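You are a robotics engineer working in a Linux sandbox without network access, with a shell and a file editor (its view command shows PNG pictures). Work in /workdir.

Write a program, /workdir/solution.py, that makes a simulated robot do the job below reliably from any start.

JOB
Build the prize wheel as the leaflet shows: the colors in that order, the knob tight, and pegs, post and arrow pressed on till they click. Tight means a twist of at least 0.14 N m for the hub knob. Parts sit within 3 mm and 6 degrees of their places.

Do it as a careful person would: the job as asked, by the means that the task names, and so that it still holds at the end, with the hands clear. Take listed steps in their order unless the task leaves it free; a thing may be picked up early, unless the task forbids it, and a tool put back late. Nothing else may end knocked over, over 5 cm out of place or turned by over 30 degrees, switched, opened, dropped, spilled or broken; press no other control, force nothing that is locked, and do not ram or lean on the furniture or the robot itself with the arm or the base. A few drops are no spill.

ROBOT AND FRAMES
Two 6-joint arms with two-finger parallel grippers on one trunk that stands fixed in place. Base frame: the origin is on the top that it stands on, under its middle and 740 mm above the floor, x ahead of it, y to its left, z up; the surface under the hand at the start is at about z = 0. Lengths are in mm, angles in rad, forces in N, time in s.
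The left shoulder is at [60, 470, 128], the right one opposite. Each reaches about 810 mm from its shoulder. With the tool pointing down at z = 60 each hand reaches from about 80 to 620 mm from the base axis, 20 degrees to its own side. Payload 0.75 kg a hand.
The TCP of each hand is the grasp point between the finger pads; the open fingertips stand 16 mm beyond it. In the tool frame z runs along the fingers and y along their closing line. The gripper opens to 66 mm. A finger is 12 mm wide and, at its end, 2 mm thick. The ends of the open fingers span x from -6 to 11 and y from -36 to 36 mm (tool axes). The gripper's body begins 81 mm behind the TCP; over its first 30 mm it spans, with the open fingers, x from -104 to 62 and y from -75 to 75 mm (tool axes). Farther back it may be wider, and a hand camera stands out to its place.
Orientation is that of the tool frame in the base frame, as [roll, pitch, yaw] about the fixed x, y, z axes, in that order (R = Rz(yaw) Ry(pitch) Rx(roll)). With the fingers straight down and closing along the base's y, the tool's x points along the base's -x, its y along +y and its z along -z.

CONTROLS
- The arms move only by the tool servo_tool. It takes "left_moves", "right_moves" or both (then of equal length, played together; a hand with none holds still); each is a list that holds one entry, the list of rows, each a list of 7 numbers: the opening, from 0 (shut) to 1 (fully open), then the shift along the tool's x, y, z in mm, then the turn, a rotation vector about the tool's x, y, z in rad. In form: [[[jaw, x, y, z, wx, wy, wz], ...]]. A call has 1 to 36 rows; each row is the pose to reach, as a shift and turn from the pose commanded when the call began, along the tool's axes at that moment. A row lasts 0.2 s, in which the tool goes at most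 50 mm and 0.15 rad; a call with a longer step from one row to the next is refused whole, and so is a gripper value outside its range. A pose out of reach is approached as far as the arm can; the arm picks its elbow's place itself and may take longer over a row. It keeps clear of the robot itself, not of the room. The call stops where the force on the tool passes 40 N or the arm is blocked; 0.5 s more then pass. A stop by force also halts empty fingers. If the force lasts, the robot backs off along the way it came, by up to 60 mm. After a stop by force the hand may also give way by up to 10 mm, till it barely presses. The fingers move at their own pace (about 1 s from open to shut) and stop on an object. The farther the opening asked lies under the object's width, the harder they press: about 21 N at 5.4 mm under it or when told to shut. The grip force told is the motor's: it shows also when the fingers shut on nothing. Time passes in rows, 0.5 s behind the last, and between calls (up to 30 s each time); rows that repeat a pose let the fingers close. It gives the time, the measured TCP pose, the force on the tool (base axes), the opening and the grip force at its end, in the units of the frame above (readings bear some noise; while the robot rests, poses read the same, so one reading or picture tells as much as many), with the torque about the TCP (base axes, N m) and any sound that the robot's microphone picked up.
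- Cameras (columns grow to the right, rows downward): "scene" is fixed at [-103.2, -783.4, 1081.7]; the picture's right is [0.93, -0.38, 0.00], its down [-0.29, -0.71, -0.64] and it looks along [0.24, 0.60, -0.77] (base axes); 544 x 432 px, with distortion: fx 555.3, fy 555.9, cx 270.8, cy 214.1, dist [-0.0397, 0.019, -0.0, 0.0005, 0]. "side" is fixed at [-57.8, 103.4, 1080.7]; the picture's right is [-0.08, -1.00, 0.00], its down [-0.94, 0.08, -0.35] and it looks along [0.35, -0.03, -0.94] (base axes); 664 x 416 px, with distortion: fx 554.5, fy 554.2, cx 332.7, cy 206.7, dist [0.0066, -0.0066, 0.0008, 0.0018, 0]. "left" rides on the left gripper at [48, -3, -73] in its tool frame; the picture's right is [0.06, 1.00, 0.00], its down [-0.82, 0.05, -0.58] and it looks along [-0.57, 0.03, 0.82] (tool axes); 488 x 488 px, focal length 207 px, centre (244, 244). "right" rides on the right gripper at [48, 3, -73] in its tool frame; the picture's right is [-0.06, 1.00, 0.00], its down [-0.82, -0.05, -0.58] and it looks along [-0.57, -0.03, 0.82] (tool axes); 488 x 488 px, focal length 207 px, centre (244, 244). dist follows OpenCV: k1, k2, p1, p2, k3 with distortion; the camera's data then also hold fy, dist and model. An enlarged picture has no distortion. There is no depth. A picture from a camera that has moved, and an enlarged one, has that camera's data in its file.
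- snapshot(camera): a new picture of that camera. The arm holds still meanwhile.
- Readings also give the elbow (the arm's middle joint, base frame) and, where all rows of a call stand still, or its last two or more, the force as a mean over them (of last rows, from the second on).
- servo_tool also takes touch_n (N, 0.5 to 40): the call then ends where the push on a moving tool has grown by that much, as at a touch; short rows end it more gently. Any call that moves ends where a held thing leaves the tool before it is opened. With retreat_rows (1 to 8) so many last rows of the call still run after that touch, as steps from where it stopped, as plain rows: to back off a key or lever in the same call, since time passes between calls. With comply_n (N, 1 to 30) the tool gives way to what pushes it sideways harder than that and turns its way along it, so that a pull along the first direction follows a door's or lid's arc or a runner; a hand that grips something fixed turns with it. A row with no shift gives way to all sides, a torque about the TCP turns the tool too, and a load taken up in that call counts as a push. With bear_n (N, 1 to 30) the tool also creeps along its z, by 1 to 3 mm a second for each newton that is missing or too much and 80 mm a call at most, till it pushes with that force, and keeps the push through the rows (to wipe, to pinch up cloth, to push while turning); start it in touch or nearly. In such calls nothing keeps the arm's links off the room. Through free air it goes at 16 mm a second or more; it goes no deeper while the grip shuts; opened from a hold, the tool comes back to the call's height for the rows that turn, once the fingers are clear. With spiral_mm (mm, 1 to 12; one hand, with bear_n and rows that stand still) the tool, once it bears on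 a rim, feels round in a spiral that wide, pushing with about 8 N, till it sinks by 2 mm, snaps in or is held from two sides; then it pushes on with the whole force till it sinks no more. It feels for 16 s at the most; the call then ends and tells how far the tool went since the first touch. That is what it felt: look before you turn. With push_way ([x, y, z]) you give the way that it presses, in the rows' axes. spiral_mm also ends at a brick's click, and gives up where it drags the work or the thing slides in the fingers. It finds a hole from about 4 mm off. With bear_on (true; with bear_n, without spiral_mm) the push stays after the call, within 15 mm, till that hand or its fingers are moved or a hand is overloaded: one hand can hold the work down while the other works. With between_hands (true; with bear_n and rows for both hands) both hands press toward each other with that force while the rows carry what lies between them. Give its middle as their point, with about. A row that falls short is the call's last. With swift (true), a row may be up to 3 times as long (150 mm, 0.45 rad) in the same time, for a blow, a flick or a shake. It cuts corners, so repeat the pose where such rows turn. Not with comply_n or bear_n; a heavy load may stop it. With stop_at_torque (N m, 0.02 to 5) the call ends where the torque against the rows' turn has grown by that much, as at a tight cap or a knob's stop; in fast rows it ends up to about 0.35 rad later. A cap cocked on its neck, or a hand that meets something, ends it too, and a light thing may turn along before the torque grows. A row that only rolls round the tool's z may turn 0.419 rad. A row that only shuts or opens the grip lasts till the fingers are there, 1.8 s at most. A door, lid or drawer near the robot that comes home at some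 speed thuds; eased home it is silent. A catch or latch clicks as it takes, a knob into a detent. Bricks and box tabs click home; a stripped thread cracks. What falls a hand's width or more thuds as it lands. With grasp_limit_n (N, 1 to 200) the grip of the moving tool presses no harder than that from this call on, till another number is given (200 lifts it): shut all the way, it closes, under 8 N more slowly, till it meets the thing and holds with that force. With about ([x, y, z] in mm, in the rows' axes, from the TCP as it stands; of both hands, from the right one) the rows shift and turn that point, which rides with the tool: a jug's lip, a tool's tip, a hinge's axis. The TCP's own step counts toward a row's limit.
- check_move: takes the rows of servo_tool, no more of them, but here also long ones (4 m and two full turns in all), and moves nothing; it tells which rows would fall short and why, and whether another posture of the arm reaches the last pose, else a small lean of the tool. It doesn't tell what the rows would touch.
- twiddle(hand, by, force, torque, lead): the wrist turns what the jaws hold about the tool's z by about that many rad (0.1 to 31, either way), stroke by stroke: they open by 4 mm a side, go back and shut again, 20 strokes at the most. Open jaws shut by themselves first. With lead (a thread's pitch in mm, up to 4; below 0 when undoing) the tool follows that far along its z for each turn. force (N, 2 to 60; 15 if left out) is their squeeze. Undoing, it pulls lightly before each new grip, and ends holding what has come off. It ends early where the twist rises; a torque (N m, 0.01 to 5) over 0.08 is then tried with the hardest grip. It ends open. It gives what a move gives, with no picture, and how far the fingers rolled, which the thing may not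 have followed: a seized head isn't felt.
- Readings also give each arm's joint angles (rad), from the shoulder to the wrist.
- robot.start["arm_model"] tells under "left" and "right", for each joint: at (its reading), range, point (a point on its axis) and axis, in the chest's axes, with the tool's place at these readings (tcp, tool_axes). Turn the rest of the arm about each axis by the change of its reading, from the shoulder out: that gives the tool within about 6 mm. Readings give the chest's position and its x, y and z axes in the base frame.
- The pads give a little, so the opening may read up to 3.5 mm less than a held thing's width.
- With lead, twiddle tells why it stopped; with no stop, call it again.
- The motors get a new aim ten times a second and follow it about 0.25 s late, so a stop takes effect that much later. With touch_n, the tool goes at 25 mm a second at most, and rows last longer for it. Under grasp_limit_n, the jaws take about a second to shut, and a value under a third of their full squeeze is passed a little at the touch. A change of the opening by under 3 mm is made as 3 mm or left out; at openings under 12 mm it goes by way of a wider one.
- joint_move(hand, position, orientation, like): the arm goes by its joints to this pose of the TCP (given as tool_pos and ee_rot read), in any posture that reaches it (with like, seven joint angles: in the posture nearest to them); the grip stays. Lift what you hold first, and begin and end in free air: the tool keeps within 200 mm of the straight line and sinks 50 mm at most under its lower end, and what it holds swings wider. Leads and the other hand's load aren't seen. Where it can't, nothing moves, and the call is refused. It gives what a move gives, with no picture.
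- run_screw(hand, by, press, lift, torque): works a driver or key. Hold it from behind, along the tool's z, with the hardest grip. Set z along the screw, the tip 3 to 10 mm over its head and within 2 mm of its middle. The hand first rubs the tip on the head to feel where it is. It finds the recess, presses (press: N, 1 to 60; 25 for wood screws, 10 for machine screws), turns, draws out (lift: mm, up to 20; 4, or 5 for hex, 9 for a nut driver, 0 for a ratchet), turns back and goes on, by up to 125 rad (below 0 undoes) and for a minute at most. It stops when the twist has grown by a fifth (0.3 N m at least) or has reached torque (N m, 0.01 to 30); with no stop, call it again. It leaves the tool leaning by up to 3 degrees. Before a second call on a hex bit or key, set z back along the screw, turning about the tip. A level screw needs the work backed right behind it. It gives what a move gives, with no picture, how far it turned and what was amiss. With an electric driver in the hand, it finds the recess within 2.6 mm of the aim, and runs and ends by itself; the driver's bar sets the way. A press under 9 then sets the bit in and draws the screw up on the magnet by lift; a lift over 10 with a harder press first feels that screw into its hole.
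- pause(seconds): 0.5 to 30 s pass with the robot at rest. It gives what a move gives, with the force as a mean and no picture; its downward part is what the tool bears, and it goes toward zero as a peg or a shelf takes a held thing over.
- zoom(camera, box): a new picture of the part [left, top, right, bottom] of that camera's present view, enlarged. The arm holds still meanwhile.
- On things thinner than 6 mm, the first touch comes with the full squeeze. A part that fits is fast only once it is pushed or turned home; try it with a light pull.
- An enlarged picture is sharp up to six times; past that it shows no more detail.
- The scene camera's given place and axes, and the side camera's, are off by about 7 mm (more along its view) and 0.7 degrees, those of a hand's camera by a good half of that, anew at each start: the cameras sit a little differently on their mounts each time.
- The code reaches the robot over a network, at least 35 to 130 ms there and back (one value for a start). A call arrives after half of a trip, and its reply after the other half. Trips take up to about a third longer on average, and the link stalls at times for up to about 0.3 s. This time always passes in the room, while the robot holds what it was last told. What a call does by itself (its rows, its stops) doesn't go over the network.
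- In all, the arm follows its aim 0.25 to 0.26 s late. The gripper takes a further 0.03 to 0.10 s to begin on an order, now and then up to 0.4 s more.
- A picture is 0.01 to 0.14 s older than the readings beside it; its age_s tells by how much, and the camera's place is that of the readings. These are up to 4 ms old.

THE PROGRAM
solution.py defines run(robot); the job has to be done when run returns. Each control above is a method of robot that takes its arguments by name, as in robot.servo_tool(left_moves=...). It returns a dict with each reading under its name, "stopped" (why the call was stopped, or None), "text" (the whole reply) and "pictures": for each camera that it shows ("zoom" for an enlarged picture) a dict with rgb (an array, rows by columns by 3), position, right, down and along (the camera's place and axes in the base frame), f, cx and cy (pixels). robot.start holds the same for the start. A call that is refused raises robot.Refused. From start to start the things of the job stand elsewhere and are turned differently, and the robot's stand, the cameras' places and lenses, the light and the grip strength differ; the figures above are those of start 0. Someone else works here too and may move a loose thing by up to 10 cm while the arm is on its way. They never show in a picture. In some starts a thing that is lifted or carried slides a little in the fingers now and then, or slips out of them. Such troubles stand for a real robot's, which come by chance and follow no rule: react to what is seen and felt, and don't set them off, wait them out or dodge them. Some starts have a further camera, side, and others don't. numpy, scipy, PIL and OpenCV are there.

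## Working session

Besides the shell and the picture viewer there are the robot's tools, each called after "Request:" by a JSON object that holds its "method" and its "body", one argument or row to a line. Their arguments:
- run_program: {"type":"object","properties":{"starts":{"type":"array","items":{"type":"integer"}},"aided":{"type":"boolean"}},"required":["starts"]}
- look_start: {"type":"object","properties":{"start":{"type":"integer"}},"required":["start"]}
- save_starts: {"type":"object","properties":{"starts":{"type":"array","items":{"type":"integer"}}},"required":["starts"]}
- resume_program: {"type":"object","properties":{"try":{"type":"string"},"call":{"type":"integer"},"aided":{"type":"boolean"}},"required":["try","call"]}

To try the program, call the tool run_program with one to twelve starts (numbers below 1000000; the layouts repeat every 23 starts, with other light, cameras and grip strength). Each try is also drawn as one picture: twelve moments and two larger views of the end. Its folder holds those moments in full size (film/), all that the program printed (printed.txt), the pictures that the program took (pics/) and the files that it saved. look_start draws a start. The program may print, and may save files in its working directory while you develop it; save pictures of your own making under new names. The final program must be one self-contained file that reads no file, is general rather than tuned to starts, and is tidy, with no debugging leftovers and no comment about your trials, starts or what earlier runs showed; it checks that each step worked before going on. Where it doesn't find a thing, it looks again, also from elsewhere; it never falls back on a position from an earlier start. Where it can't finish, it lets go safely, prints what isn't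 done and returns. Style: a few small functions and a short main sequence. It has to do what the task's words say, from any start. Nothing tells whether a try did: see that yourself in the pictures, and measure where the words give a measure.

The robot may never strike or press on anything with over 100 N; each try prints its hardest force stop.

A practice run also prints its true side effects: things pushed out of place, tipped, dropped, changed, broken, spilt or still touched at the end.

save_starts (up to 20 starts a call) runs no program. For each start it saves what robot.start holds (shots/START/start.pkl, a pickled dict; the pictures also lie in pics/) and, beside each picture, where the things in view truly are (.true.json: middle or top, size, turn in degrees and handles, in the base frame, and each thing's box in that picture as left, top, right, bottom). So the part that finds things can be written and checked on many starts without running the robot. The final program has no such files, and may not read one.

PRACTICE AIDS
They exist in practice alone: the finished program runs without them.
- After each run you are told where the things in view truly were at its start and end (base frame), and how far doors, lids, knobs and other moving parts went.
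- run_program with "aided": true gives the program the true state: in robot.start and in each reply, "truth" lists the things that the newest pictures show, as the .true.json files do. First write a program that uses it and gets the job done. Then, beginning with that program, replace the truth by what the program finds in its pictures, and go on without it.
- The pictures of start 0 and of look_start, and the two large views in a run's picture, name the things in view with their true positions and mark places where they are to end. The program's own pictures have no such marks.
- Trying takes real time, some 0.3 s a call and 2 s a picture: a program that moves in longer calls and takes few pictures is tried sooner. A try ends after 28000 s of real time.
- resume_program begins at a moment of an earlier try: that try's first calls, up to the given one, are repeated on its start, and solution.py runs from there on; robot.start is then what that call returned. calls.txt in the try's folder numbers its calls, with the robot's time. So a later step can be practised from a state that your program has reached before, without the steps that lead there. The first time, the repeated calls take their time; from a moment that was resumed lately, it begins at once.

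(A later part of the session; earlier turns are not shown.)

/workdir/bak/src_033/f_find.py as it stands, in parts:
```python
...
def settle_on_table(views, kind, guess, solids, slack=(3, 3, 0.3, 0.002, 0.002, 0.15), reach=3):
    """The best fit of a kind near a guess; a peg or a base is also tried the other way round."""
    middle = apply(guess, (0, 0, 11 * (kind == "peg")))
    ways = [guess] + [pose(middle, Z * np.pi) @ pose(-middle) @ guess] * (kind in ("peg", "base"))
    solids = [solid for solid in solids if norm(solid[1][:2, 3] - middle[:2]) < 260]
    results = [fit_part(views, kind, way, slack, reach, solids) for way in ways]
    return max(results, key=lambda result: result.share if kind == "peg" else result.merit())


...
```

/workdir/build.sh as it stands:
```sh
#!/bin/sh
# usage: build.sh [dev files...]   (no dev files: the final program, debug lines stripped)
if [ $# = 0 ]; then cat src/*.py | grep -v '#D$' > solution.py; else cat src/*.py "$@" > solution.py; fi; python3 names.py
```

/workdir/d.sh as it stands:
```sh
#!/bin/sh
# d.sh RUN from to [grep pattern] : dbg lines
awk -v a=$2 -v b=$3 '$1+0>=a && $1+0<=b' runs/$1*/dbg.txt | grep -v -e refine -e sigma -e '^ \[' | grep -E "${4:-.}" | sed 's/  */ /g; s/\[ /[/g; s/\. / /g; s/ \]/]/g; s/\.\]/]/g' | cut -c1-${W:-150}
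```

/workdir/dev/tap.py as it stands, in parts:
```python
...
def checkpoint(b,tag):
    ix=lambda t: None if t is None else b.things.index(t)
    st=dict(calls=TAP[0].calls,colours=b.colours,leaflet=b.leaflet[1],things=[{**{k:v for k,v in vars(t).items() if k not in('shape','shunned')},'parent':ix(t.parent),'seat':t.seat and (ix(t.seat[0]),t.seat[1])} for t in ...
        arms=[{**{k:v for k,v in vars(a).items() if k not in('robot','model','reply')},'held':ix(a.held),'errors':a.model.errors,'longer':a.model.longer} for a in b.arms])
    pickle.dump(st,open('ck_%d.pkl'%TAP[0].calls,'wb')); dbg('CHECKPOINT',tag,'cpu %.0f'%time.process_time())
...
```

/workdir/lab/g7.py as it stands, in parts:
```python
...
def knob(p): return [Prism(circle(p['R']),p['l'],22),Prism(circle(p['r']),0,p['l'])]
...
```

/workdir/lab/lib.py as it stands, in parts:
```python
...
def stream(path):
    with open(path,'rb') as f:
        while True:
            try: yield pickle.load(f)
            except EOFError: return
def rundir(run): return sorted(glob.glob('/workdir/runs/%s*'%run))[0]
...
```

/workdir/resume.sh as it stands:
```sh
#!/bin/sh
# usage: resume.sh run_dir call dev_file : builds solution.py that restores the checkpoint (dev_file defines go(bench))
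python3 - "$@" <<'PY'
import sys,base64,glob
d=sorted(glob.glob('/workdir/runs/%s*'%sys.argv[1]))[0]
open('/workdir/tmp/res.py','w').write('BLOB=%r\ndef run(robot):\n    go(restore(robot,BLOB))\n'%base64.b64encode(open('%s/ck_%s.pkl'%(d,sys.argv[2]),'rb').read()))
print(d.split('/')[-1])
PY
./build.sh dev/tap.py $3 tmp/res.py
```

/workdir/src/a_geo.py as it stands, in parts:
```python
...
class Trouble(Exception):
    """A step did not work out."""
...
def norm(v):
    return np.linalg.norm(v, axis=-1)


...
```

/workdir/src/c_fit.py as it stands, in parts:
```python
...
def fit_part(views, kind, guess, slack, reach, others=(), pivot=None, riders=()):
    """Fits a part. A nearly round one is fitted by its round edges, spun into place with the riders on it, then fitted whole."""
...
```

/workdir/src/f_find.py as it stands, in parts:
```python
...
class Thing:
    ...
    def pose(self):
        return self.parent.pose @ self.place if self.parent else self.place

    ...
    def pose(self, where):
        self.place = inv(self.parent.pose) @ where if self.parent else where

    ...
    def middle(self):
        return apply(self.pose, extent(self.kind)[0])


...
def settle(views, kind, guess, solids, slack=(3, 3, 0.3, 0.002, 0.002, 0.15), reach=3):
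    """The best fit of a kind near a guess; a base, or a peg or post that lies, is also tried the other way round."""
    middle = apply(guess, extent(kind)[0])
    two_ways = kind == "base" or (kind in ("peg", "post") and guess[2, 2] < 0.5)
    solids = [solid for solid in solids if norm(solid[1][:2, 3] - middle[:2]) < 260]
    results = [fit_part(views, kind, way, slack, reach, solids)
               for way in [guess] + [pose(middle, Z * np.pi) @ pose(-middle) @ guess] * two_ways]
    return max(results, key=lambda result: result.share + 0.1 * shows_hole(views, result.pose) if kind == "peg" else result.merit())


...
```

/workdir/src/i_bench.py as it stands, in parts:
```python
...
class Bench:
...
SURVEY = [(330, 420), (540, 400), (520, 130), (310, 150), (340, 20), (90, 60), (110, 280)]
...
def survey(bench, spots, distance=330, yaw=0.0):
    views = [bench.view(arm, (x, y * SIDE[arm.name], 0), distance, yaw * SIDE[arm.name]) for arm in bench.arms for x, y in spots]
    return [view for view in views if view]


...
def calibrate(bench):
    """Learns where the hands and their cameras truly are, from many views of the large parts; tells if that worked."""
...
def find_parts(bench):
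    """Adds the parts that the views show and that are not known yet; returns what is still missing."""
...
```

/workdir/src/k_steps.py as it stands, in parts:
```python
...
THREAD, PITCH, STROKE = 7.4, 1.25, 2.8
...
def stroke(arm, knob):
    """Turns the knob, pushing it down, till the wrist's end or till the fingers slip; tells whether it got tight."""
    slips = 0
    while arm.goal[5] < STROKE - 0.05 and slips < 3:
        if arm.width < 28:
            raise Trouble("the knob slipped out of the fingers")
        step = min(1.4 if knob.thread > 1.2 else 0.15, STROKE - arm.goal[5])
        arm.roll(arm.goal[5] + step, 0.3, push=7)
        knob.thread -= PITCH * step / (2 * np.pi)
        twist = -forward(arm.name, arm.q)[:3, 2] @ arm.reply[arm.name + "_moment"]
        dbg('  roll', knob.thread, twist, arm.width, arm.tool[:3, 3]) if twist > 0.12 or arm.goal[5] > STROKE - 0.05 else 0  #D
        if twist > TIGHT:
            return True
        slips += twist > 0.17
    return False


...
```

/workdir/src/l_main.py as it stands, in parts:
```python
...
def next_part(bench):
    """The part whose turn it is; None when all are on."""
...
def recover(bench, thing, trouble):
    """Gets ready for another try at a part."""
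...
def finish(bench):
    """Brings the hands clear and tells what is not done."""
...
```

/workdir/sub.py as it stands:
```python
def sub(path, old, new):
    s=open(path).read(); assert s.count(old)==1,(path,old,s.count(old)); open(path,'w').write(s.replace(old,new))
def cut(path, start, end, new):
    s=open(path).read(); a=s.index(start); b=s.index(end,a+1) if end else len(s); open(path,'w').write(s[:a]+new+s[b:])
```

Request:
{"method": "run_program", "body": {
  "starts": [2,4,6,7],
  "aided": true
}}

```text
start 2: the program crashed; ended at 149 s after 55 calls; force stops 0; side effects: none; picture: runs/034_start2/film.png
truly, at the start (base frame, mm): wheel base middle [336.0, 87.0, 37.0], turned -85.0 degrees; thrust bearing middle [203.0, 122.0, 6.0], turned 19.0 degrees; prize wheel disc middle [365.0, 391.0, 15.0], turned -92.0 degrees; red wedge middle [329.0, -147.0, 7.0], turned 7.0 degrees; blue wedge middle [494.0, -205.0, 7.0], turned -89.0 degrees; yellow wedge middle [119.0, -138.0, 7.0], turned 68.0 degrees; purple wedge middle [44.0, -294.0, 7.0], turned 102.0 degrees; orange wedge middle [283.0, -252.0, 7.0], turned -131.0 degrees; green wedge middle [512.0, -361.0, 7.0], turned 67.0 degrees; wheel peg middle [203.0, 419.0, 7.0], turned 32.0 degrees; wheel peg middle [145.0, 147.0, 7.0], turned 92.0 degrees; wheel peg middle [485.0, -20.0, 7.0], turned 93.0 degrees; wheel peg middle [183.0, 73.0, 7.0], turned 15.0 degrees; wheel peg middle [483.0, 35.0, 7.0], turned -110.0 degrees; wheel peg middle [249.0, -142.0, 7.0], turned 133.0 degrees; hub knob middle [197.0, 257.0, 11.0], turned -77.0 degrees
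truly, at the end (base frame, mm): wheel base middle [336.0, 87.0, 37.0], turned -85.0 degrees; thrust bearing middle [203.0, 122.0, 6.0], turned 19.0 degrees; prize wheel disc middle [365.0, 391.0, 15.0], turned -92.0 degrees; red wedge middle [329.0, -147.0, 7.0], turned 7.0 degrees; blue wedge middle [494.0, -205.0, 7.0], turned -89.0 degrees; yellow wedge middle [119.0, -138.0, 7.0], turned 68.0 degrees; purple wedge middle [44.0, -294.0, 7.0], turned 102.0 degrees; orange wedge middle [283.0, -252.0, 7.0], turned -131.0 degrees; green wedge middle [512.0, -361.0, 7.0], turned 67.0 degrees; wheel peg middle [203.0, 419.0, 7.0], turned 32.0 degrees; wheel peg middle [145.0, 147.0, 7.0], turned 92.0 degrees; wheel peg middle [485.0, -20.0, 7.0], turned 93.0 degrees; wheel peg middle [183.0, 73.0, 7.0], turned 15.0 degrees; wheel peg middle [483.0, 35.0, 7.0], turned -110.0 degrees; wheel peg middle [249.0, -142.0, 7.0], turned 133.0 degrees; hub knob middle [197.0, 257.0, 11.0], turned -77.0 degrees
Traceback (most recent call last):
  File "solution.py", line 1798, in run
    get_to_know(bench)
    ~~~~~~~~~~~^^^^^^^
  File "solution.py", line 1294, in get_to_know
    missing = find_parts(bench)
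  File "solution.py", line 1282, in find_parts
    bench.things += search(bench.views, kind, bench.solids() + [board], count - len(bench.all(kind)))
                    ~~~~~~^^^^^^^^^^^^^^^^^^^^^^^^^^^^^^^^^^^^^^^^^^^^^^^^^^^^^^^^^^^^^^^^^^^^^^^^^^^
  File "solution.py", line 834, in search
    result = settle(close, kind, guess, solids)
  File "solution.py", line 823, in settle
    for way in [guess] + [pose(middle, Z * np.pi) @ pose(-middle) @ guess] * two_ways]
                         ~~~~~~~~~~~~~~~~~~~~~~~~~~~~~~~~~~~~~~~~~~~~~~~~~~^~~~~~~~~~
TypeError: can't multiply sequence by non-int of type 'numpy.bool'

start 4: the program crashed; ended at 145 s after 55 calls; force stops 0; side effects: none; picture: runs/034_start4/film.png
truly, at the start (base frame, mm): wheel base middle [340.0, 47.0, 37.0], turned -90.0 degrees; thrust bearing middle [114.0, 198.0, 6.0], turned -34.0 degrees; prize wheel disc middle [481.0, 421.0, 15.0], turned -63.0 degrees; red wedge middle [126.0, -304.0, 7.0], turned 180.0 degrees; blue wedge middle [415.0, -174.0, 7.0], turned -135.0 degrees; yellow wedge middle [83.0, -79.0, 7.0], turned 93.0 degrees; purple wedge middle [252.0, -341.0, 7.0], turned -177.0 degrees; orange wedge middle [291.0, -191.0, 7.0], turned -87.0 degrees; green wedge middle [542.0, -285.0, 7.0], turned -135.0 degrees; wheel peg middle [308.0, 404.0, 7.0], turned -43.0 degrees; wheel peg middle [269.0, 283.0, 7.0], turned -106.0 degrees; wheel peg middle [181.0, -10.0, 7.0], turned -32.0 degrees; wheel peg middle [341.0, -118.0, 7.0], turned -75.0 degrees; wheel peg middle [235.0, 223.0, 7.0], turned 86.0 degrees; wheel peg middle [227.0, 1.0, 7.0], turned -83.0 degrees; hub knob middle [94.0, 276.0, 11.0], turned -82.0 degrees
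truly, at the end (base frame, mm): wheel base middle [340.0, 47.0, 37.0], turned -90.0 degrees; thrust bearing middle [114.0, 198.0, 6.0], turned -34.0 degrees; prize wheel disc middle [481.0, 421.0, 15.0], turned -63.0 degrees; red wedge middle [126.0, -304.0, 7.0], turned 180.0 degrees; blue wedge middle [415.0, -174.0, 7.0], turned -135.0 degrees; yellow wedge middle [83.0, -79.0, 7.0], turned 93.0 degrees; purple wedge middle [252.0, -341.0, 7.0], turned -177.0 degrees; orange wedge middle [291.0, -191.0, 7.0], turned -87.0 degrees; green wedge middle [542.0, -285.0, 7.0], turned -135.0 degrees; wheel peg middle [308.0, 404.0, 7.0], turned -43.0 degrees; wheel peg middle [269.0, 283.0, 7.0], turned -106.0 degrees; wheel peg middle [181.0, -10.0, 7.0], turned -32.0 degrees; wheel peg middle [341.0, -118.0, 7.0], turned -75.0 degrees; wheel peg middle [235.0, 223.0, 7.0], turned 86.0 degrees; wheel peg middle [227.0, 1.0, 7.0], turned -83.0 degrees; hub knob middle [94.0, 276.0, 11.0], turned -82.0 degrees
Traceback (most recent call last):
  File "solution.py", line 1798, in run
    get_to_know(bench)
    ~~~~~~~~~~~^^^^^^^
  File "solution.py", line 1294, in get_to_know
    missing = find_parts(bench)
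  File "solution.py", line 1282, in find_parts
    bench.things += search(bench.views, kind, bench.solids() + [board], count - len(bench.all(kind)))
                    ~~~~~~^^^^^^^^^^^^^^^^^^^^^^^^^^^^^^^^^^^^^^^^^^^^^^^^^^^^^^^^^^^^^^^^^^^^^^^^^^^
  File "solution.py", line 834, in search
    result = settle(close, kind, guess, solids)
  File "solution.py", line 823, in settle
    for way in [guess] + [pose(middle, Z * np.pi) @ pose(-middle) @ guess] * two_ways]
                         ~~~~~~~~~~~~~~~~~~~~~~~~~~~~~~~~~~~~~~~~~~~~~~~~~~^~~~~~~~~~
TypeError: can't multiply sequence by non-int of type 'numpy.bool'

start 6: the program crashed; ended at 148 s after 55 calls; force stops 0; side effects: none; picture: runs/034_start6/film.png
truly, at the start (base frame, mm): wheel base middle [339.0, 66.0, 37.0], turned -95.0 degrees; thrust bearing middle [76.0, 315.0, 6.0], turned -163.0 degrees; prize wheel disc middle [459.0, 439.0, 15.0], turned -89.0 degrees; red wedge middle [177.0, -309.0, 7.0], turned 90.0 degrees; blue wedge middle [477.0, -39.0, 7.0], turned 95.0 degrees; yellow wedge middle [501.0, -270.0, 7.0], turned -55.0 degrees; purple wedge middle [176.0, -86.0, 7.0], turned 8.0 degrees; orange wedge middle [301.0, -228.0, 7.0], turned -173.0 degrees; green wedge middle [326.0, -380.0, 7.0], turned -91.0 degrees; wheel peg middle [197.0, 25.0, 7.0], turned -60.0 degrees; wheel peg middle [172.0, -13.0, 7.0], turned -2.0 degrees; wheel peg middle [407.0, -111.0, 7.0], turned -105.0 degrees; wheel peg middle [157.0, 113.0, 7.0], turned -146.0 degrees; wheel peg middle [327.0, 247.0, 7.0], turned -48.0 degrees; wheel peg middle [482.0, 122.0, 7.0], turned 89.0 degrees; hub knob middle [176.0, 176.0, 11.0], turned 126.0 degrees
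truly, at the end (base frame, mm): wheel base middle [339.0, 66.0, 37.0], turned -95.0 degrees; thrust bearing middle [76.0, 315.0, 6.0], turned -163.0 degrees; prize wheel disc middle [459.0, 439.0, 15.0], turned -89.0 degrees; red wedge middle [177.0, -309.0, 7.0], turned 90.0 degrees; blue wedge middle [477.0, -39.0, 7.0], turned 95.0 degrees; yellow wedge middle [501.0, -270.0, 7.0], turned -55.0 degrees; purple wedge middle [176.0, -86.0, 7.0], turned 8.0 degrees; orange wedge middle [301.0, -228.0, 7.0], turned -173.0 degrees; green wedge middle [326.0, -380.0, 7.0], turned -91.0 degrees; wheel peg middle [197.0, 25.0, 7.0], turned -60.0 degrees; wheel peg middle [172.0, -13.0, 7.0], turned -2.0 degrees; wheel peg middle [407.0, -111.0, 7.0], turned -105.0 degrees; wheel peg middle [157.0, 113.0, 7.0], turned -146.0 degrees; wheel peg middle [327.0, 247.0, 7.0], turned -48.0 degrees; wheel peg middle [482.0, 122.0, 7.0], turned 89.0 degrees; hub knob middle [176.0, 176.0, 11.0], turned 126.0 degrees
Traceback (most recent call last):
  File "solution.py", line 1798, in run
    get_to_know(bench)
    ~~~~~~~~~~~^^^^^^^
  File "solution.py", line 1294, in get_to_know
    missing = find_parts(bench)
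  File "solution.py", line 1282, in find_parts
    bench.things += search(bench.views, kind, bench.solids() + [board], count - len(bench.all(kind)))
                    ~~~~~~^^^^^^^^^^^^^^^^^^^^^^^^^^^^^^^^^^^^^^^^^^^^^^^^^^^^^^^^^^^^^^^^^^^^^^^^^^^
  File "solution.py", line 834, in search
    result = settle(close, kind, guess, solids)
  File "solution.py", line 823, in settle
    for way in [guess] + [pose(middle, Z * np.pi) @ pose(-middle) @ guess] * two_ways]
                         ~~~~~~~~~~~~~~~~~~~~~~~~~~~~~~~~~~~~~~~~~~~~~~~~~~^~~~~~~~~~
TypeError: can't multiply sequence by non-int of type 'numpy.bool'

start 7: the program crashed; ended at 150 s after 57 calls; force stops 0; side effects: none; picture: runs/034_start7/film.png
truly, at the start (base frame, mm): wheel base middle [340.0, -53.0, 37.0], turned -90.0 degrees; thrust bearing middle [96.0, 205.0, 6.0], turned -39.0 degrees; prize wheel disc middle [365.0, 256.0, 15.0], turned -92.0 degrees; red wedge middle [320.0, -404.0, 7.0], turned 29.0 degrees; blue wedge middle [478.0, -255.0, 7.0], turned -13.0 degrees; yellow wedge middle [273.0, -501.0, 7.0], turned 172.0 degrees; purple wedge middle [341.0, -262.0, 7.0], turned 23.0 degrees; orange wedge middle [487.0, -150.0, 7.0], turned -117.0 degrees; green wedge middle [200.0, -246.0, 7.0], turned 152.0 degrees; wheel peg middle [401.0, 107.0, 7.0], turned -105.0 degrees; wheel peg middle [147.0, 117.0, 7.0], turned 19.0 degrees; wheel peg middle [201.0, -114.0, 7.0], turned -41.0 degrees; wheel peg middle [460.0, -35.0, 7.0], turned -168.0 degrees; wheel peg middle [507.0, -70.0, 7.0], turned -39.0 degrees; wheel peg middle [116.0, -352.0, 7.0], turned 101.0 degrees; hub knob middle [475.0, 49.0, 11.0], turned -86.0 degrees
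truly, at the end (base frame, mm): wheel base middle [340.0, -53.0, 37.0], turned -90.0 degrees; thrust bearing middle [96.0, 205.0, 6.0], turned -39.0 degrees; prize wheel disc middle [365.0, 256.0, 15.0], turned -92.0 degrees; red wedge middle [320.0, -404.0, 7.0], turned 29.0 degrees; blue wedge middle [478.0, -255.0, 7.0], turned -13.0 degrees; yellow wedge middle [273.0, -501.0, 7.0], turned 172.0 degrees; purple wedge middle [341.0, -262.0, 7.0], turned 23.0 degrees; orange wedge middle [487.0, -150.0, 7.0], turned -117.0 degrees; green wedge middle [200.0, -246.0, 7.0], turned 152.0 degrees; wheel peg middle [401.0, 107.0, 7.0], turned -105.0 degrees; wheel peg middle [147.0, 117.0, 7.0], turned 19.0 degrees; wheel peg middle [201.0, -114.0, 7.0], turned -41.0 degrees; wheel peg middle [460.0, -35.0, 7.0], turned -168.0 degrees; wheel peg middle [507.0, -70.0, 7.0], turned -39.0 degrees; wheel peg middle [116.0, -352.0, 7.0], turned 101.0 degrees; hub knob middle [475.0, 49.0, 11.0], turned -86.0 degrees
Traceback (most recent call last):
  File "solution.py", line 1798, in run
    get_to_know(bench)
    ~~~~~~~~~~~^^^^^^^
  File "solution.py", line 1294, in get_to_know
    missing = find_parts(bench)
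  File "solution.py", line 1282, in find_parts
    bench.things += search(bench.views, kind, bench.solids() + [board], count - len(bench.all(kind)))
                    ~~~~~~^^^^^^^^^^^^^^^^^^^^^^^^^^^^^^^^^^^^^^^^^^^^^^^^^^^^^^^^^^^^^^^^^^^^^^^^^^^
  File "solution.py", line 834, in search
    result = settle(close, kind, guess, solids)
  File "solution.py", line 823, in settle
    for way in [guess] + [pose(middle, Z * np.pi) @ pose(-middle) @ guess] * two_ways]
                         ~~~~~~~~~~~~~~~~~~~~~~~~~~~~~~~~~~~~~~~~~~~~~~~~~~^~~~~~~~~~
TypeError: can't multiply sequence by non-int of type 'numpy.bool'
```

```bash
cd /workdir; python3 - <<'E'
from sub import *
sub('src/f_find.py','''    two_ways = kind == "base" or (kind in ("peg", "post") and guess[2, 2] < 0.5)
''','''    ways = [guess]
    if kind == "base" or (kind in ("peg", "post") and guess[2, 2] < 0.5):
        ways.append(pose(middle, Z * np.pi) @ pose(-middle) @ guess)
''')
sub('src/f_find.py','''    results = [fit_part(views, kind, way, slack, reach, solids)
               for way in [guess] + [pose(middle, Z * np.pi) @ pose(-middle) @ guess] * two_ways]
''','''    results = [fit_part(views, kind, way, slack, reach, solids) for way in ways]
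''')
E
cat > lab/replay.py <<'E'
"""replay.py RUN... : feeds the recorded survey to the present code, and compares what it finds with the truth"""
from lib import *
import lib,time
lib.dbg=lambda *a:None
class End(Exception): pass
class Fake:
    def __init__(s,run):
        L=list(stream(rundir(run)+'/log.pks')); s.start=L[0][3]; s.L=L[1:]; s.k=0
    def __getattr__(s,m):
        def f(**a):
            if s.k>=len(s.L) or s.L[s.k][1]!=m: raise End(s.k)
            s.k+=1; return s.L[s.k-1][3]
        return f
for run in sys.argv[1:]:
    t0=time.process_time(); r=Fake(run); b=Bench(r); b.views=survey(b,SURVEY,330,0); ok=calibrate(b); t1=time.process_time(); miss=find_parts(b)
    T={}
    for _,_,_,rep in [(0,0,0,r.start)]+r.L[:r.k]:
        tt=rep.get('truth',[]); tt=tt['things'] if isinstance(tt,dict) else tt
        for t in tt: T[tuple(t['centre'][:2])]=t['name']
    out=[]
    for t in b.things[1:]:
        d,n=min((norm(t.middle[:2]-c),n) for c,n in T.items())
        if t.kind in('post','arrow') or d>8 or t.share<0.8 or (t.colour and t.colour not in n): out.append('%s(%d,%d)%.2f d=%.0f'%(t,*t.middle[:2],t.share,d))
    print(run,ok,'missing',miss,out,'cpu %.0f %.0f'%(t1-t0,time.process_time()-t1),flush=True)
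E
cd lab; (python3 replay.py 034_start2 034_start4 030_start1 & python3 replay.py 034_start6 034_start7 030_start3; wait) 2>&1 | tail -20
cd ..; cat > dev/go2.py <<'E'
def go(bench):
    for _ in range(3):
        thing=next_part(bench); (tighten if thing.parent else mount)(bench,thing); checkpoint(bench,str(thing))
    recover(bench,thing,Trouble('test')); finish(bench)
E
./resume.sh 030_start1 173 dev/go2.py
```

```text
034_start6 True missing [] ['arrow(241,321)0.93 d=113', 'bearing(72,316)0.74 d=4', 'post(326,435)0.84 d=132'] cpu 81 38
034_start2 True missing [] ['green wedge(521,-354)0.99 d=12', 'orange wedge(291,-247)0.98 d=9', 'red wedge(335,-141)0.96 d=8', 'blue wedge(501,-197)0.96 d=11', 'arrow(48,125)0.92 d=99', 'peg(491,-13)0.97 d=9', 'peg(488,43)0.90 d=11', 'post(203,374)0.94 d=45'] cpu 86 42
034_start7 True missing [] ['arrow(162,-60)0.87 d=66', 'post(193,155)0.90 d=61'] cpu 88 28
034_start4 True missing [] ['arrow(395,242)0.91 d=133', 'post(225,319)0.91 d=56'] cpu 73 38
030_start3 True missing [] ['arrow(28,142)0.83 d=176', 'post(209,212)0.81 d=153'] cpu 89 45
030_start1 True missing [] ['arrow(384,507)0.97 d=170', 'post(180,336)0.87 d=59'] cpu 97 48
030_start1
```

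Request:
{"method": "resume_program", "body": {
  "try": "030_start1",
  "call": 173,
  "aided": true
}}

```text
start 1: the program ran to its end; ended at 810 s after 271 calls; force stops 0; side effects: none; picture: runs/035_start1/film.png
truly, at the start (base frame, mm): wheel base middle [345.0, 32.0, 37.0], turned -91.0 degrees; thrust bearing middle [57.0, 272.0, 6.0], turned -15.0 degrees; prize wheel disc middle [378.0, 338.0, 15.0], turned 83.0 degrees; red wedge middle [105.0, -328.0, 7.0], turned -76.0 degrees; blue wedge middle [436.0, -163.0, 7.0], turned -22.0 degrees; yellow wedge middle [347.0, -343.0, 7.0], turned 12.0 degrees; purple wedge middle [564.0, -231.0, 7.0], turned -43.0 degrees; orange wedge middle [312.0, -171.0, 7.0], turned 165.0 degrees; green wedge middle [87.0, -124.0, 7.0], turned 174.0 degrees; wheel peg middle [500.0, 29.0, 7.0], turned -65.0 degrees; wheel peg middle [196.0, 110.0, 7.0], turned -6.0 degrees; wheel peg middle [231.0, 241.0, 7.0], turned 60.0 degrees; wheel peg middle [152.0, 235.0, 7.0], turned 144.0 degrees; wheel peg middle [280.0, 199.0, 7.0], turned -10.0 degrees; wheel peg middle [165.0, -128.0, 7.0], turned -9.0 degrees; hub knob middle [229.0, 371.0, 11.0], turned -89.0 degrees
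truly, at the end (base frame, mm): wheel base middle [345.0, 32.0, 37.0], turned -91.0 degrees; thrust bearing middle [345.0, 70.0, 24.0], turned 22.0 degrees; prize wheel disc middle [345.0, 70.0, 45.0], turned 29.0 degrees; red wedge middle [150.0, 1.0, 7.0], turned -90.0 degrees; blue wedge middle [436.0, -163.0, 7.0], turned -22.0 degrees; yellow wedge middle [347.0, -343.0, 7.0], turned 12.0 degrees; purple wedge middle [564.0, -231.0, 7.0], turned -43.0 degrees; orange wedge middle [312.0, -171.0, 7.0], turned 165.0 degrees; green wedge middle [87.0, -124.0, 7.0], turned 174.0 degrees; wheel peg middle [500.0, 29.0, 7.0], turned -65.0 degrees; wheel peg middle [196.0, 110.0, 7.0], turned -6.0 degrees; wheel peg middle [231.0, 241.0, 7.0], turned 60.0 degrees; wheel peg middle [152.0, 235.0, 7.0], turned 144.0 degrees; wheel peg middle [280.0, 199.0, 7.0], turned -10.0 degrees; wheel peg middle [165.0, -128.0, 7.0], turned -9.0 degrees; hub knob middle [345.0, 70.0, 72.0], turned -92.0 degrees
trouble with the red wedge: test
not done: 6 x wedge
not done: 6 x peg
not done: 1 x post
not done: 1 x arrow
```

```bash
cd /workdir; ./d.sh 035 173 1000 'plan|hold|TROU|exam|heard|RETRY|TEXT|locate|seat|CHECK|FURTH|roll'; cat runs/035*/printed.txt | head
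```

```text
 208 plan knob left 9 0.4 
 210 examine knob 193 0.96 [-0.73 0.71 0.75 0 -0 -0.05]
 213 examine knob 213 0.99 [-0.14 -0.11 -0.59 0 -0 0]
 223 hold knob 116 1.0 [0.8 -0.02 -0.31 0 0 0] 32.9
 225 hold knob 114 1.0 [-0.08 -0.01 0.07 -0 -0.01 -0] 32.9
 226 locate disc 486 0.97 [-0.58 0.34 0.19 -0 0 -0]
 228 hold knob 113 1.0 [0.2 0.01 -0.13 0 0.01 0] 32.9
 229 locate disc 373 0.88 [-0.12 0.34 1.24 0 0.01 -0]
 245 locate disc 428 0.87 [-0 -0.21 1.23 0.01 0.01 0]
 245 seat knob 141 0.99 [-0.06 0.27 -0.54 -0.02 -0 -0]
 245 CHECKPOINT knob cpu 4
 248 locate disc 490 0.98 [0 0.05 0.01 -0 -0 0]
 260 roll 6.29 0.09 31.1 [346.02 68.53 81.17]
 273 roll 5.17 0.1 32.5 [345.92 68.53 82.17]
 286 roll 4.06 0.04 31.8 [346.03 68.63 80.78]
 299 roll 2.94 0.08 32.2 [346.73 68.22 80.28]
 309 roll 2.67 0.13 32.5 [345.62 68.23 81.27]
 312 roll 1.83 0.11 32.5 [346.03 68.33 80.08]
 334 roll 0.72 0.07 31.8 [346.84 67.93 77.59]
 370 roll -0.09 0.2 32.2 [346.76 69.83 76.57]
 371 roll -0.12 0.26 32.2 [346.96 69.73 76.57]
 372 roll -0.15 0.27 32.2 [347.06 69.53 76.27]
 381 roll -0.18 0.88 30.4 [345.75 69.04 75.87]
 385 locate disc 463 0.93 [0.14 -0.01 0.27 -0 0 0]
 385 seat knob 134 0.97 [0.22 -0.51 0.67 0.01 -0 -0.28]
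 385 CHECKPOINT knob cpu 7
 411 plan red wedge right 39 5.1 ('RELAY', array([149.95, 0]))
 414 examine red wedge 164 1.0 [-0.45 -0.28 0.22 -0 0 0]
 417 examine red wedge 161 0.99 [-0.23 -0.28 0.32 -0 -0 0]
 423 hold red wedge 144 1.0 [1.93 0.48 -0.42 -0.01 0.02 -0] 49.7
 425 hold red wedge 141 1.0 [-0.1 -0.19 0.3 0.01 -0.01 0] 49.7
 429 CHECKPOINT red wedge cpu 11
 429 TROUBLE test
 429 CHECKPOINT trouble cpu 11
 443 locate disc 2078 0.98 [0.22 -0.2 0.11 -0 -0 -0]
 443 locate base 340 0.99 [0.24 -0.19 -0.57 -0 -0 0]
 443 locate disc 2077 0.98 [-0.23 0.19 0.11 -0 -0 -0]
trouble with the red wedge: test
not done: 6 x wedge
not done: 6 x peg
not done: 1 x post
not done: 1 x arrow
```

```bash
cd /workdir; python3 - <<'E'
from sub import *
sub('src/k_steps.py','''        step = min(1.4 if knob.thread > 1.2 else 0.15, STROKE - arm.goal[5])
''','''        gently = min(0.03 + 0.3 * (arm.goal[5] + STROKE), 0.15)
        step = min(1.4 if knob.thread > 1.2 else gently, STROKE - arm.goal[5])
''')
E
./build.sh dev/tap.py
```

```text
(no output)
```

Request:
{"method": "run_program", "body": {
  "starts": [2,4,6,7],
  "aided": true
}}

```text
start 2: the program ran to its end; ended at 1784 s after 1148 calls; force stops 0; side effects: none; picture: runs/036_start2/film.png
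truly, at the start (base frame, mm): wheel base middle [336.0, 87.0, 37.0], turned -85.0 degrees; thrust bearing middle [203.0, 122.0, 6.0], turned 19.0 degrees; prize wheel disc middle [365.0, 391.0, 15.0], turned -92.0 degrees; red wedge middle [329.0, -147.0, 7.0], turned 7.0 degrees; blue wedge middle [494.0, -205.0, 7.0], turned -89.0 degrees; yellow wedge middle [119.0, -138.0, 7.0], turned 68.0 degrees; purple wedge middle [44.0, -294.0, 7.0], turned 102.0 degrees; orange wedge middle [283.0, -252.0, 7.0], turned -131.0 degrees; green wedge middle [512.0, -361.0, 7.0], turned 67.0 degrees; wheel peg middle [203.0, 419.0, 7.0], turned 32.0 degrees; wheel peg middle [145.0, 147.0, 7.0], turned 92.0 degrees; wheel peg middle [485.0, -20.0, 7.0], turned 93.0 degrees; wheel peg middle [183.0, 73.0, 7.0], turned 15.0 degrees; wheel peg middle [483.0, 35.0, 7.0], turned -110.0 degrees; wheel peg middle [249.0, -142.0, 7.0], turned 133.0 degrees; hub knob middle [197.0, 257.0, 11.0], turned -77.0 degrees
truly, at the end (base frame, mm): wheel base middle [336.0, 87.0, 37.0], turned -85.0 degrees; thrust bearing middle [333.0, 124.0, 24.0], turned 39.0 degrees; prize wheel disc middle [333.0, 124.0, 45.0], turned -143.0 degrees; red wedge middle [274.0, 117.0, 44.0], turned -83.0 degrees; blue wedge middle [310.0, 70.0, 44.0], turned -23.0 degrees; yellow wedge middle [369.0, 77.0, 44.0], turned 37.0 degrees; purple wedge middle [392.0, 132.0, 44.0], turned 97.0 degrees; orange wedge middle [357.0, 179.0, 44.0], turned 157.0 degrees; green wedge middle [297.0, 172.0, 44.0], turned -143.0 degrees; wheel peg middle [203.0, 419.0, 7.0], turned 32.0 degrees; wheel peg middle [258.0, 68.0, 53.0], turned -144.0 degrees; wheel peg middle [321.0, 218.0, 53.0], turned 76.0 degrees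; wheel peg middle [408.0, 181.0, 53.0], turned 22.0 degrees; wheel peg middle [246.0, 161.0, 53.0], turned -148.0 degrees; wheel peg middle [345.0, 31.0, 53.0], turned -49.0 degrees; hub knob middle [333.0, 124.0, 72.0], turned -85.0 degrees
trouble with the red wedge: the red wedge is not on its seat
trouble with the peg: no hand can take the peg
trouble with the peg: no hand can take the peg
trouble with the peg: no hand can take the peg
trouble with the peg: no hand can take the peg
trouble with the peg: no hand can take the peg
trouble with the peg: no hand can take the peg
trouble with the peg: no hand can take the peg
trouble with the peg: no hand can take the peg
not done: 1 x peg
not done: 1 x post
not done: 1 x arrow

start 4: the program ran to its end; ended at 1907 s after 1231 calls; force stops 0; side effects: none; picture: runs/036_start4/film.png
truly, at the start (base frame, mm): wheel base middle [340.0, 47.0, 37.0], turned -90.0 degrees; thrust bearing middle [114.0, 198.0, 6.0], turned -34.0 degrees; prize wheel disc middle [481.0, 421.0, 15.0], turned -63.0 degrees; red wedge middle [126.0, -304.0, 7.0], turned 180.0 degrees; blue wedge middle [415.0, -174.0, 7.0], turned -135.0 degrees; yellow wedge middle [83.0, -79.0, 7.0], turned 93.0 degrees; purple wedge middle [252.0, -341.0, 7.0], turned -177.0 degrees; orange wedge middle [291.0, -191.0, 7.0], turned -87.0 degrees; green wedge middle [542.0, -285.0, 7.0], turned -135.0 degrees; wheel peg middle [308.0, 404.0, 7.0], turned -43.0 degrees; wheel peg middle [269.0, 283.0, 7.0], turned -106.0 degrees; wheel peg middle [181.0, -10.0, 7.0], turned -32.0 degrees; wheel peg middle [341.0, -118.0, 7.0], turned -75.0 degrees; wheel peg middle [235.0, 223.0, 7.0], turned 86.0 degrees; wheel peg middle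 [227.0, 1.0, 7.0], turned -83.0 degrees; hub knob middle [94.0, 276.0, 11.0], turned -82.0 degrees
truly, at the end (base frame, mm): wheel base middle [340.0, 47.0, 37.0], turned -90.0 degrees; thrust bearing middle [340.0, 85.0, 24.0], turned -18.0 degrees; prize wheel disc middle [340.0, 85.0, 45.0], turned -102.0 degrees; red wedge middle [281.0, 97.0, 44.0], turned -102.0 degrees; blue wedge middle [300.0, 40.0, 44.0], turned -42.0 degrees; yellow wedge middle [358.0, 28.0, 44.0], turned 17.0 degrees; purple wedge middle [398.0, 72.0, 44.0], turned 78.0 degrees; orange wedge middle [379.0, 128.0, 44.0], turned 138.0 degrees; green wedge middle [322.0, 141.0, 44.0], turned -163.0 degrees; wheel peg middle [250.0, 56.0, 53.0], turned -174.0 degrees; wheel peg middle [270.0, 148.0, 53.0], turned 171.0 degrees; wheel peg middle [319.0, -7.0, 53.0], turned -52.0 degrees; wheel peg middle [409.0, 21.0, 53.0], turned -91.0 degrees; wheel peg middle [360.0, 177.0, 53.0], turned 30.0 degrees; wheel peg middle [437.0, 58.0, 6.0], turned 72.0 degrees; hub knob middle [340.0, 85.0, 72.0], turned -72.0 degrees
trouble with the blue wedge: the blue wedge is not on its seat
trouble with the purple wedge: the purple wedge is not on its seat
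trouble with the orange wedge: the orange wedge is not on its seat
trouble with the peg: the peg has slid too far in the hand
trouble with the peg: the peg has slid too far in the hand
and then: there is no room for the peg
and then: there is no room for the peg
and then: there is no room for the peg
giving up: the peg has slid too far in the hand
not done: 1 x peg
not done: 1 x post
not done: 1 x arrow

start 6: the program ran to its end; ended at 1874 s after 1084 calls; force stops 0; side effects: none; picture: runs/036_start6/film.png
truly, at the start (base frame, mm): wheel base middle [339.0, 66.0, 37.0], turned -95.0 degrees; thrust bearing middle [76.0, 315.0, 6.0], turned -163.0 degrees; prize wheel disc middle [459.0, 439.0, 15.0], turned -89.0 degrees; red wedge middle [177.0, -309.0, 7.0], turned 90.0 degrees; blue wedge middle [477.0, -39.0, 7.0], turned 95.0 degrees; yellow wedge middle [501.0, -270.0, 7.0], turned -55.0 degrees; purple wedge middle [176.0, -86.0, 7.0], turned 8.0 degrees; orange wedge middle [301.0, -228.0, 7.0], turned -173.0 degrees; green wedge middle [326.0, -380.0, 7.0], turned -91.0 degrees; wheel peg middle [197.0, 25.0, 7.0], turned -60.0 degrees; wheel peg middle [172.0, -13.0, 7.0], turned -2.0 degrees; wheel peg middle [407.0, -111.0, 7.0], turned -105.0 degrees; wheel peg middle [157.0, 113.0, 7.0], turned -146.0 degrees; wheel peg middle [327.0, 247.0, 7.0], turned -48.0 degrees; wheel peg middle [482.0, 122.0, 7.0], turned 89.0 degrees; hub knob middle [176.0, 176.0, 11.0], turned 126.0 degrees
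truly, at the end (base frame, mm): wheel base middle [339.0, 66.0, 37.0], turned -95.0 degrees; thrust bearing middle [341.0, 103.0, 24.0], turned -118.0 degrees; prize wheel disc middle [341.0, 103.0, 45.0], turned -157.0 degrees; red wedge middle [283.0, 111.0, 44.0], turned -97.0 degrees; blue wedge middle [305.0, 57.0, 44.0], turned -37.0 degrees; yellow wedge middle [364.0, 48.0, 44.0], turned 22.0 degrees; purple wedge middle [400.0, 95.0, 44.0], turned 83.0 degrees; orange wedge middle [377.0, 150.0, 44.0], turned 143.0 degrees; green wedge middle [366.0, 329.0, 7.0], turned -30.0 degrees; wheel peg middle [329.0, 10.0, 53.0], turned -53.0 degrees; wheel peg middle [354.0, 197.0, 53.0], turned 52.0 degrees; wheel peg middle [267.0, 161.0, 53.0], turned -142.0 degrees; wheel peg middle [416.0, 46.0, 53.0], turned -51.0 degrees; wheel peg middle [428.0, 140.0, 53.0], turned 52.0 degrees; wheel peg middle [255.0, 67.0, 53.0], turned -145.0 degrees; hub knob middle [342.0, 104.0, 72.0], turned 161.0 degrees
trouble with the green wedge: the green wedge has slid too far in the hand
trouble with the blue wedge: the blue wedge is not on its seat
trouble with the green wedge: no hand can take the green wedge
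trouble with the arrow: the arrow has slid too far in the hand
and then: there is no room for the arrow
and then: there is no room for the arrow
and then: there is no room for the arrow
giving up: the arrow has slid too far in the hand
not done: 1 x arrow

start 7: the program ran to its end; ended at 1209 s after 483 calls; force stops 8, the hardest at 40 N; side effects: none; picture: runs/036_start7/film.png
truly, at the start (base frame, mm): wheel base middle [340.0, -53.0, 37.0], turned -90.0 degrees; thrust bearing middle [96.0, 205.0, 6.0], turned -39.0 degrees; prize wheel disc middle [365.0, 256.0, 15.0], turned -92.0 degrees; red wedge middle [320.0, -404.0, 7.0], turned 29.0 degrees; blue wedge middle [478.0, -255.0, 7.0], turned -13.0 degrees; yellow wedge middle [273.0, -501.0, 7.0], turned 172.0 degrees; purple wedge middle [341.0, -262.0, 7.0], turned 23.0 degrees; orange wedge middle [487.0, -150.0, 7.0], turned -117.0 degrees; green wedge middle [200.0, -246.0, 7.0], turned 152.0 degrees; wheel peg middle [401.0, 107.0, 7.0], turned -105.0 degrees; wheel peg middle [147.0, 117.0, 7.0], turned 19.0 degrees; wheel peg middle [201.0, -114.0, 7.0], turned -41.0 degrees; wheel peg middle [460.0, -35.0, 7.0], turned -168.0 degrees; wheel peg middle [507.0, -70.0, 7.0], turned -39.0 degrees; wheel peg middle [116.0, -352.0, 7.0], turned 101.0 degrees; hub knob middle [475.0, 49.0, 11.0], turned -86.0 degrees
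truly, at the end (base frame, mm): wheel base middle [340.0, -53.0, 37.0], turned -90.0 degrees; thrust bearing middle [340.0, -16.0, 24.0], turned -18.0 degrees; prize wheel disc middle [332.0, 299.0, 15.0], turned -59.0 degrees; red wedge middle [320.0, -404.0, 7.0], turned 29.0 degrees; blue wedge middle [478.0, -255.0, 7.0], turned -13.0 degrees; yellow wedge middle [273.0, -501.0, 7.0], turned 172.0 degrees; purple wedge middle [341.0, -262.0, 7.0], turned 23.0 degrees; orange wedge middle [487.0, -150.0, 7.0], turned -117.0 degrees; green wedge middle [200.0, -246.0, 7.0], turned 152.0 degrees; wheel peg middle [401.0, 107.0, 7.0], turned -105.0 degrees; wheel peg middle [147.0, 117.0, 7.0], turned 19.0 degrees; wheel peg middle [201.0, -114.0, 7.0], turned -41.0 degrees; wheel peg middle [460.0, -35.0, 7.0], turned -168.0 degrees; wheel peg middle [507.0, -70.0, 7.0], turned -39.0 degrees; wheel peg middle [116.0, -352.0, 7.0], turned 101.0 degrees; hub knob middle [475.0, 49.0, 11.0], turned -86.0 degrees
trouble with the disc: the left arm stopped in row 7 (left hand): the force on the tool passed its limit at 40 N (the readings are from after the stop); the commanded pose is now the measured one
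trouble with the disc: the left arm stopped in row 7 (left hand): the force on the tool passed its limit at 40 N (the readings are from after the stop); the commanded pose is now the measured one
trouble with the disc: the left arm stopped in row 6 (left hand): the force on the tool passed its limit at 40 N (the readings are from after the stop); the commanded pose is now the measured one
trouble with the disc: the left arm stopped in row 7 (left hand): the force on the tool passed its limit at 40 N (the readings are from after the stop); the commanded pose is now the measured one
trouble with the disc: the left arm stopped in row 7 (left hand): the force on the tool passed its limit at 40 N (the readings are from after the stop); the commanded pose is now the measured one
trouble with the disc: the left arm stopped in row 7 (left hand): the force on the tool passed its limit at 40 N (the readings are from after the stop); the commanded pose is now the measured one
trouble with the disc: the left arm stopped in row 7 (left hand): the force on the tool passed its limit at 40 N (the readings are from after the stop); the commanded pose is now the measured one
trouble with the disc: the left arm stopped in row 7 (left hand): the force on the tool passed its limit at 40 N (the readings are from after the stop); the commanded pose is now the measured one
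not done: 1 x disc
not done: 1 x knob
not done: 6 x wedge
not done: 6 x peg
not done: 1 x post
not done: 1 x arrow
```

```bash
cd /workdir; for r in runs/036*; do echo == $r; ./d.sh $(basename $r) 0 9999 'TROU|RETRY|FURTH|CHECK|found|missing|stopped|thud' | sed 's/CHECKPOINT/ck/; s/ cpu [0-9]*//' | tr '\n' ';' | cut -c1-1500; echo; done
```

```text
== runs/036_start2
 68 ck known; 99 ck bearing; 129 ck disc; 204 ck knob; 324 ck knob; 353 TROUBLE the red wedge is not on its seat; 353 ck trouble; 386 ck orange wedge; 412 ck orange wedge; 432 ck green wedge; 457 ck green wedge; 477 ck blue wedge; 509 ck blue wedge; 564 ck purple wedge; 590 ck purple wedge; 622 ck yellow wedge; 641 ck peg; 669 ck peg; 711 ck peg; 744 ck peg; 774 ck peg; 803 ck peg; 827 found again peg [479.52 -649.76 0] [-65.68 -396.2 6.46] 0.89; 854 TROUBLE no hand can take the peg; 854 ck trouble; 894 TROUBLE no hand can take the peg; 894 ck trouble; 934 TROUBLE no hand can take the peg; 934 ck trouble; 974 TROUBLE no hand can take the peg; 974 ck trouble;1014 TROUBLE no hand can take the peg;1014 ck trouble;1054 TROUBLE no hand can take the peg;1054 ck trouble;1094 TROUBLE no hand can take the peg;1094 ck trouble;1134 TROUBLE no hand can take the peg;1134 ck trouble;

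== runs/036_start4
 67 ck known; 100 ck bearing; 127 ck disc; 210 ck knob; 334 ck knob; 362 ck yellow wedge; 392 TROUBLE the blue wedge is not on its seat; 392 ck trouble; 512 ck red wedge; 543 ck red wedge; 652 TROUBLE the purple wedge is not on its seat; 652 ck trouble; 685 ck orange wedge; 713 TROUBLE the orange wedge is not on its seat; 713 ck trouble; 760 ck green wedge; 789 ck purple wedge; 829 ck peg; 847 ck peg; 872 RETRY peg; 887 ck peg; 922 TEXT servo_tool heard: snap / stopped in row 4 (right hand): the held thing left the tool; the commanded pose is now the measured one; 925 ck peg; 968 ck peg; 995 RETRY peg;1018 ck peg;1037 ck peg;1055 TROUBLE the peg has slid too far in the hand;1055 ck trouble;1111 RETRY peg;1141 RETRY peg;1157 RETRY peg;1175 RETRY peg;1194 RETRY peg;1218 RETRY peg;1221 TROUBLE the peg has slid too far in the hand;1221 ck trouble;1223 FURTHER there is no room for the peg;1225 FURTHER there is no room for the peg;1227 FURTHER there is no room for the peg;

== runs/036_start6
 67 ck known; 126 ck bearing; 149 ck disc; 175 ck knob; 297 ck knob; 335 ck purple wedge; 362 ck orange wedge; 392 ck orange wedge; 411 ck green wedge; 430 TROUBLE the green wedge has slid too far in the hand; 430 ck trouble; 536 ck red wedge; 561 TROUBLE the blue wedge is not on its seat; 561 ck trouble; 603 ck yellow wedge; 603 TROUBLE no hand can take the green wedge; 603 ck trouble; 648 ck peg; 695 ck peg; 748 ck peg; 769 ck peg; 807 ck peg; 846 ck peg; 865 ck peg; 891 RETRY peg; 900 RETRY peg; 910 RETRY peg; 928 ck peg; 962 RETRY post; 980 RETRY post; 990 RETRY post;1002 RETRY post;1031 ck post;1074 TROUBLE the arrow has slid too far in the hand;1074 ck trouble;1076 FURTHER there is no room for the arrow;1078 FURTHER there is no room for the arrow;1080 FURTHER there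 is no room for the arrow;

== runs/036_start7
 69 ck known; 111 ck bearing; 127 TEXT servo_tool stopped in row 7 (left hand): the force on the tool passed its limit at 40 N (the readings are from after the stop); the commande; 128 TROUBLE the left arm stopped in row 7 (left hand): the force on the tool passed its limit at 40 N (the readings are from after the stop); the com; 128 ck trouble; 159 found again disc [337.38 -14.6 0] [330.81 299.66 15.1] 0.95; 174 TEXT servo_tool stopped in row 7 (left hand): the force on the tool passed its limit at 40 N (the readings are from after the stop); the commande; 175 TROUBLE the left arm stopped in row 7 (left hand): the force on the tool passed its limit at 40 N (the readings are from after the stop); the com; 175 ck trouble; 206 found again disc [337.69 -14.55 0] [330.85 300.21 15.15] 0.92; 225 TEXT servo_tool stopped in row 6 (left hand): the force on the tool passed its limit at 40 N (the readings are from after the stop); the commande; 226 TROUBLE the left arm stopped in row 6 (left hand): the force on the tool passed its limit at 40 N (the readings are from after the stop); the com; 226 ck trouble; 257 found again disc [337.32 -14.63 0] [330.94 299.56 15.2] 0.95; 272 TEXT servo_tool stopped in row 7 (left hand): the force on the tool passed its limit at 40 N (the readings are from after the stop); the commande; 273 TROUBLE the left arm stopped in row 7 (left hand): the force on the tool passed its limit at 40 N (the readings are from after the stop); the com; 273 ck trouble; 
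```

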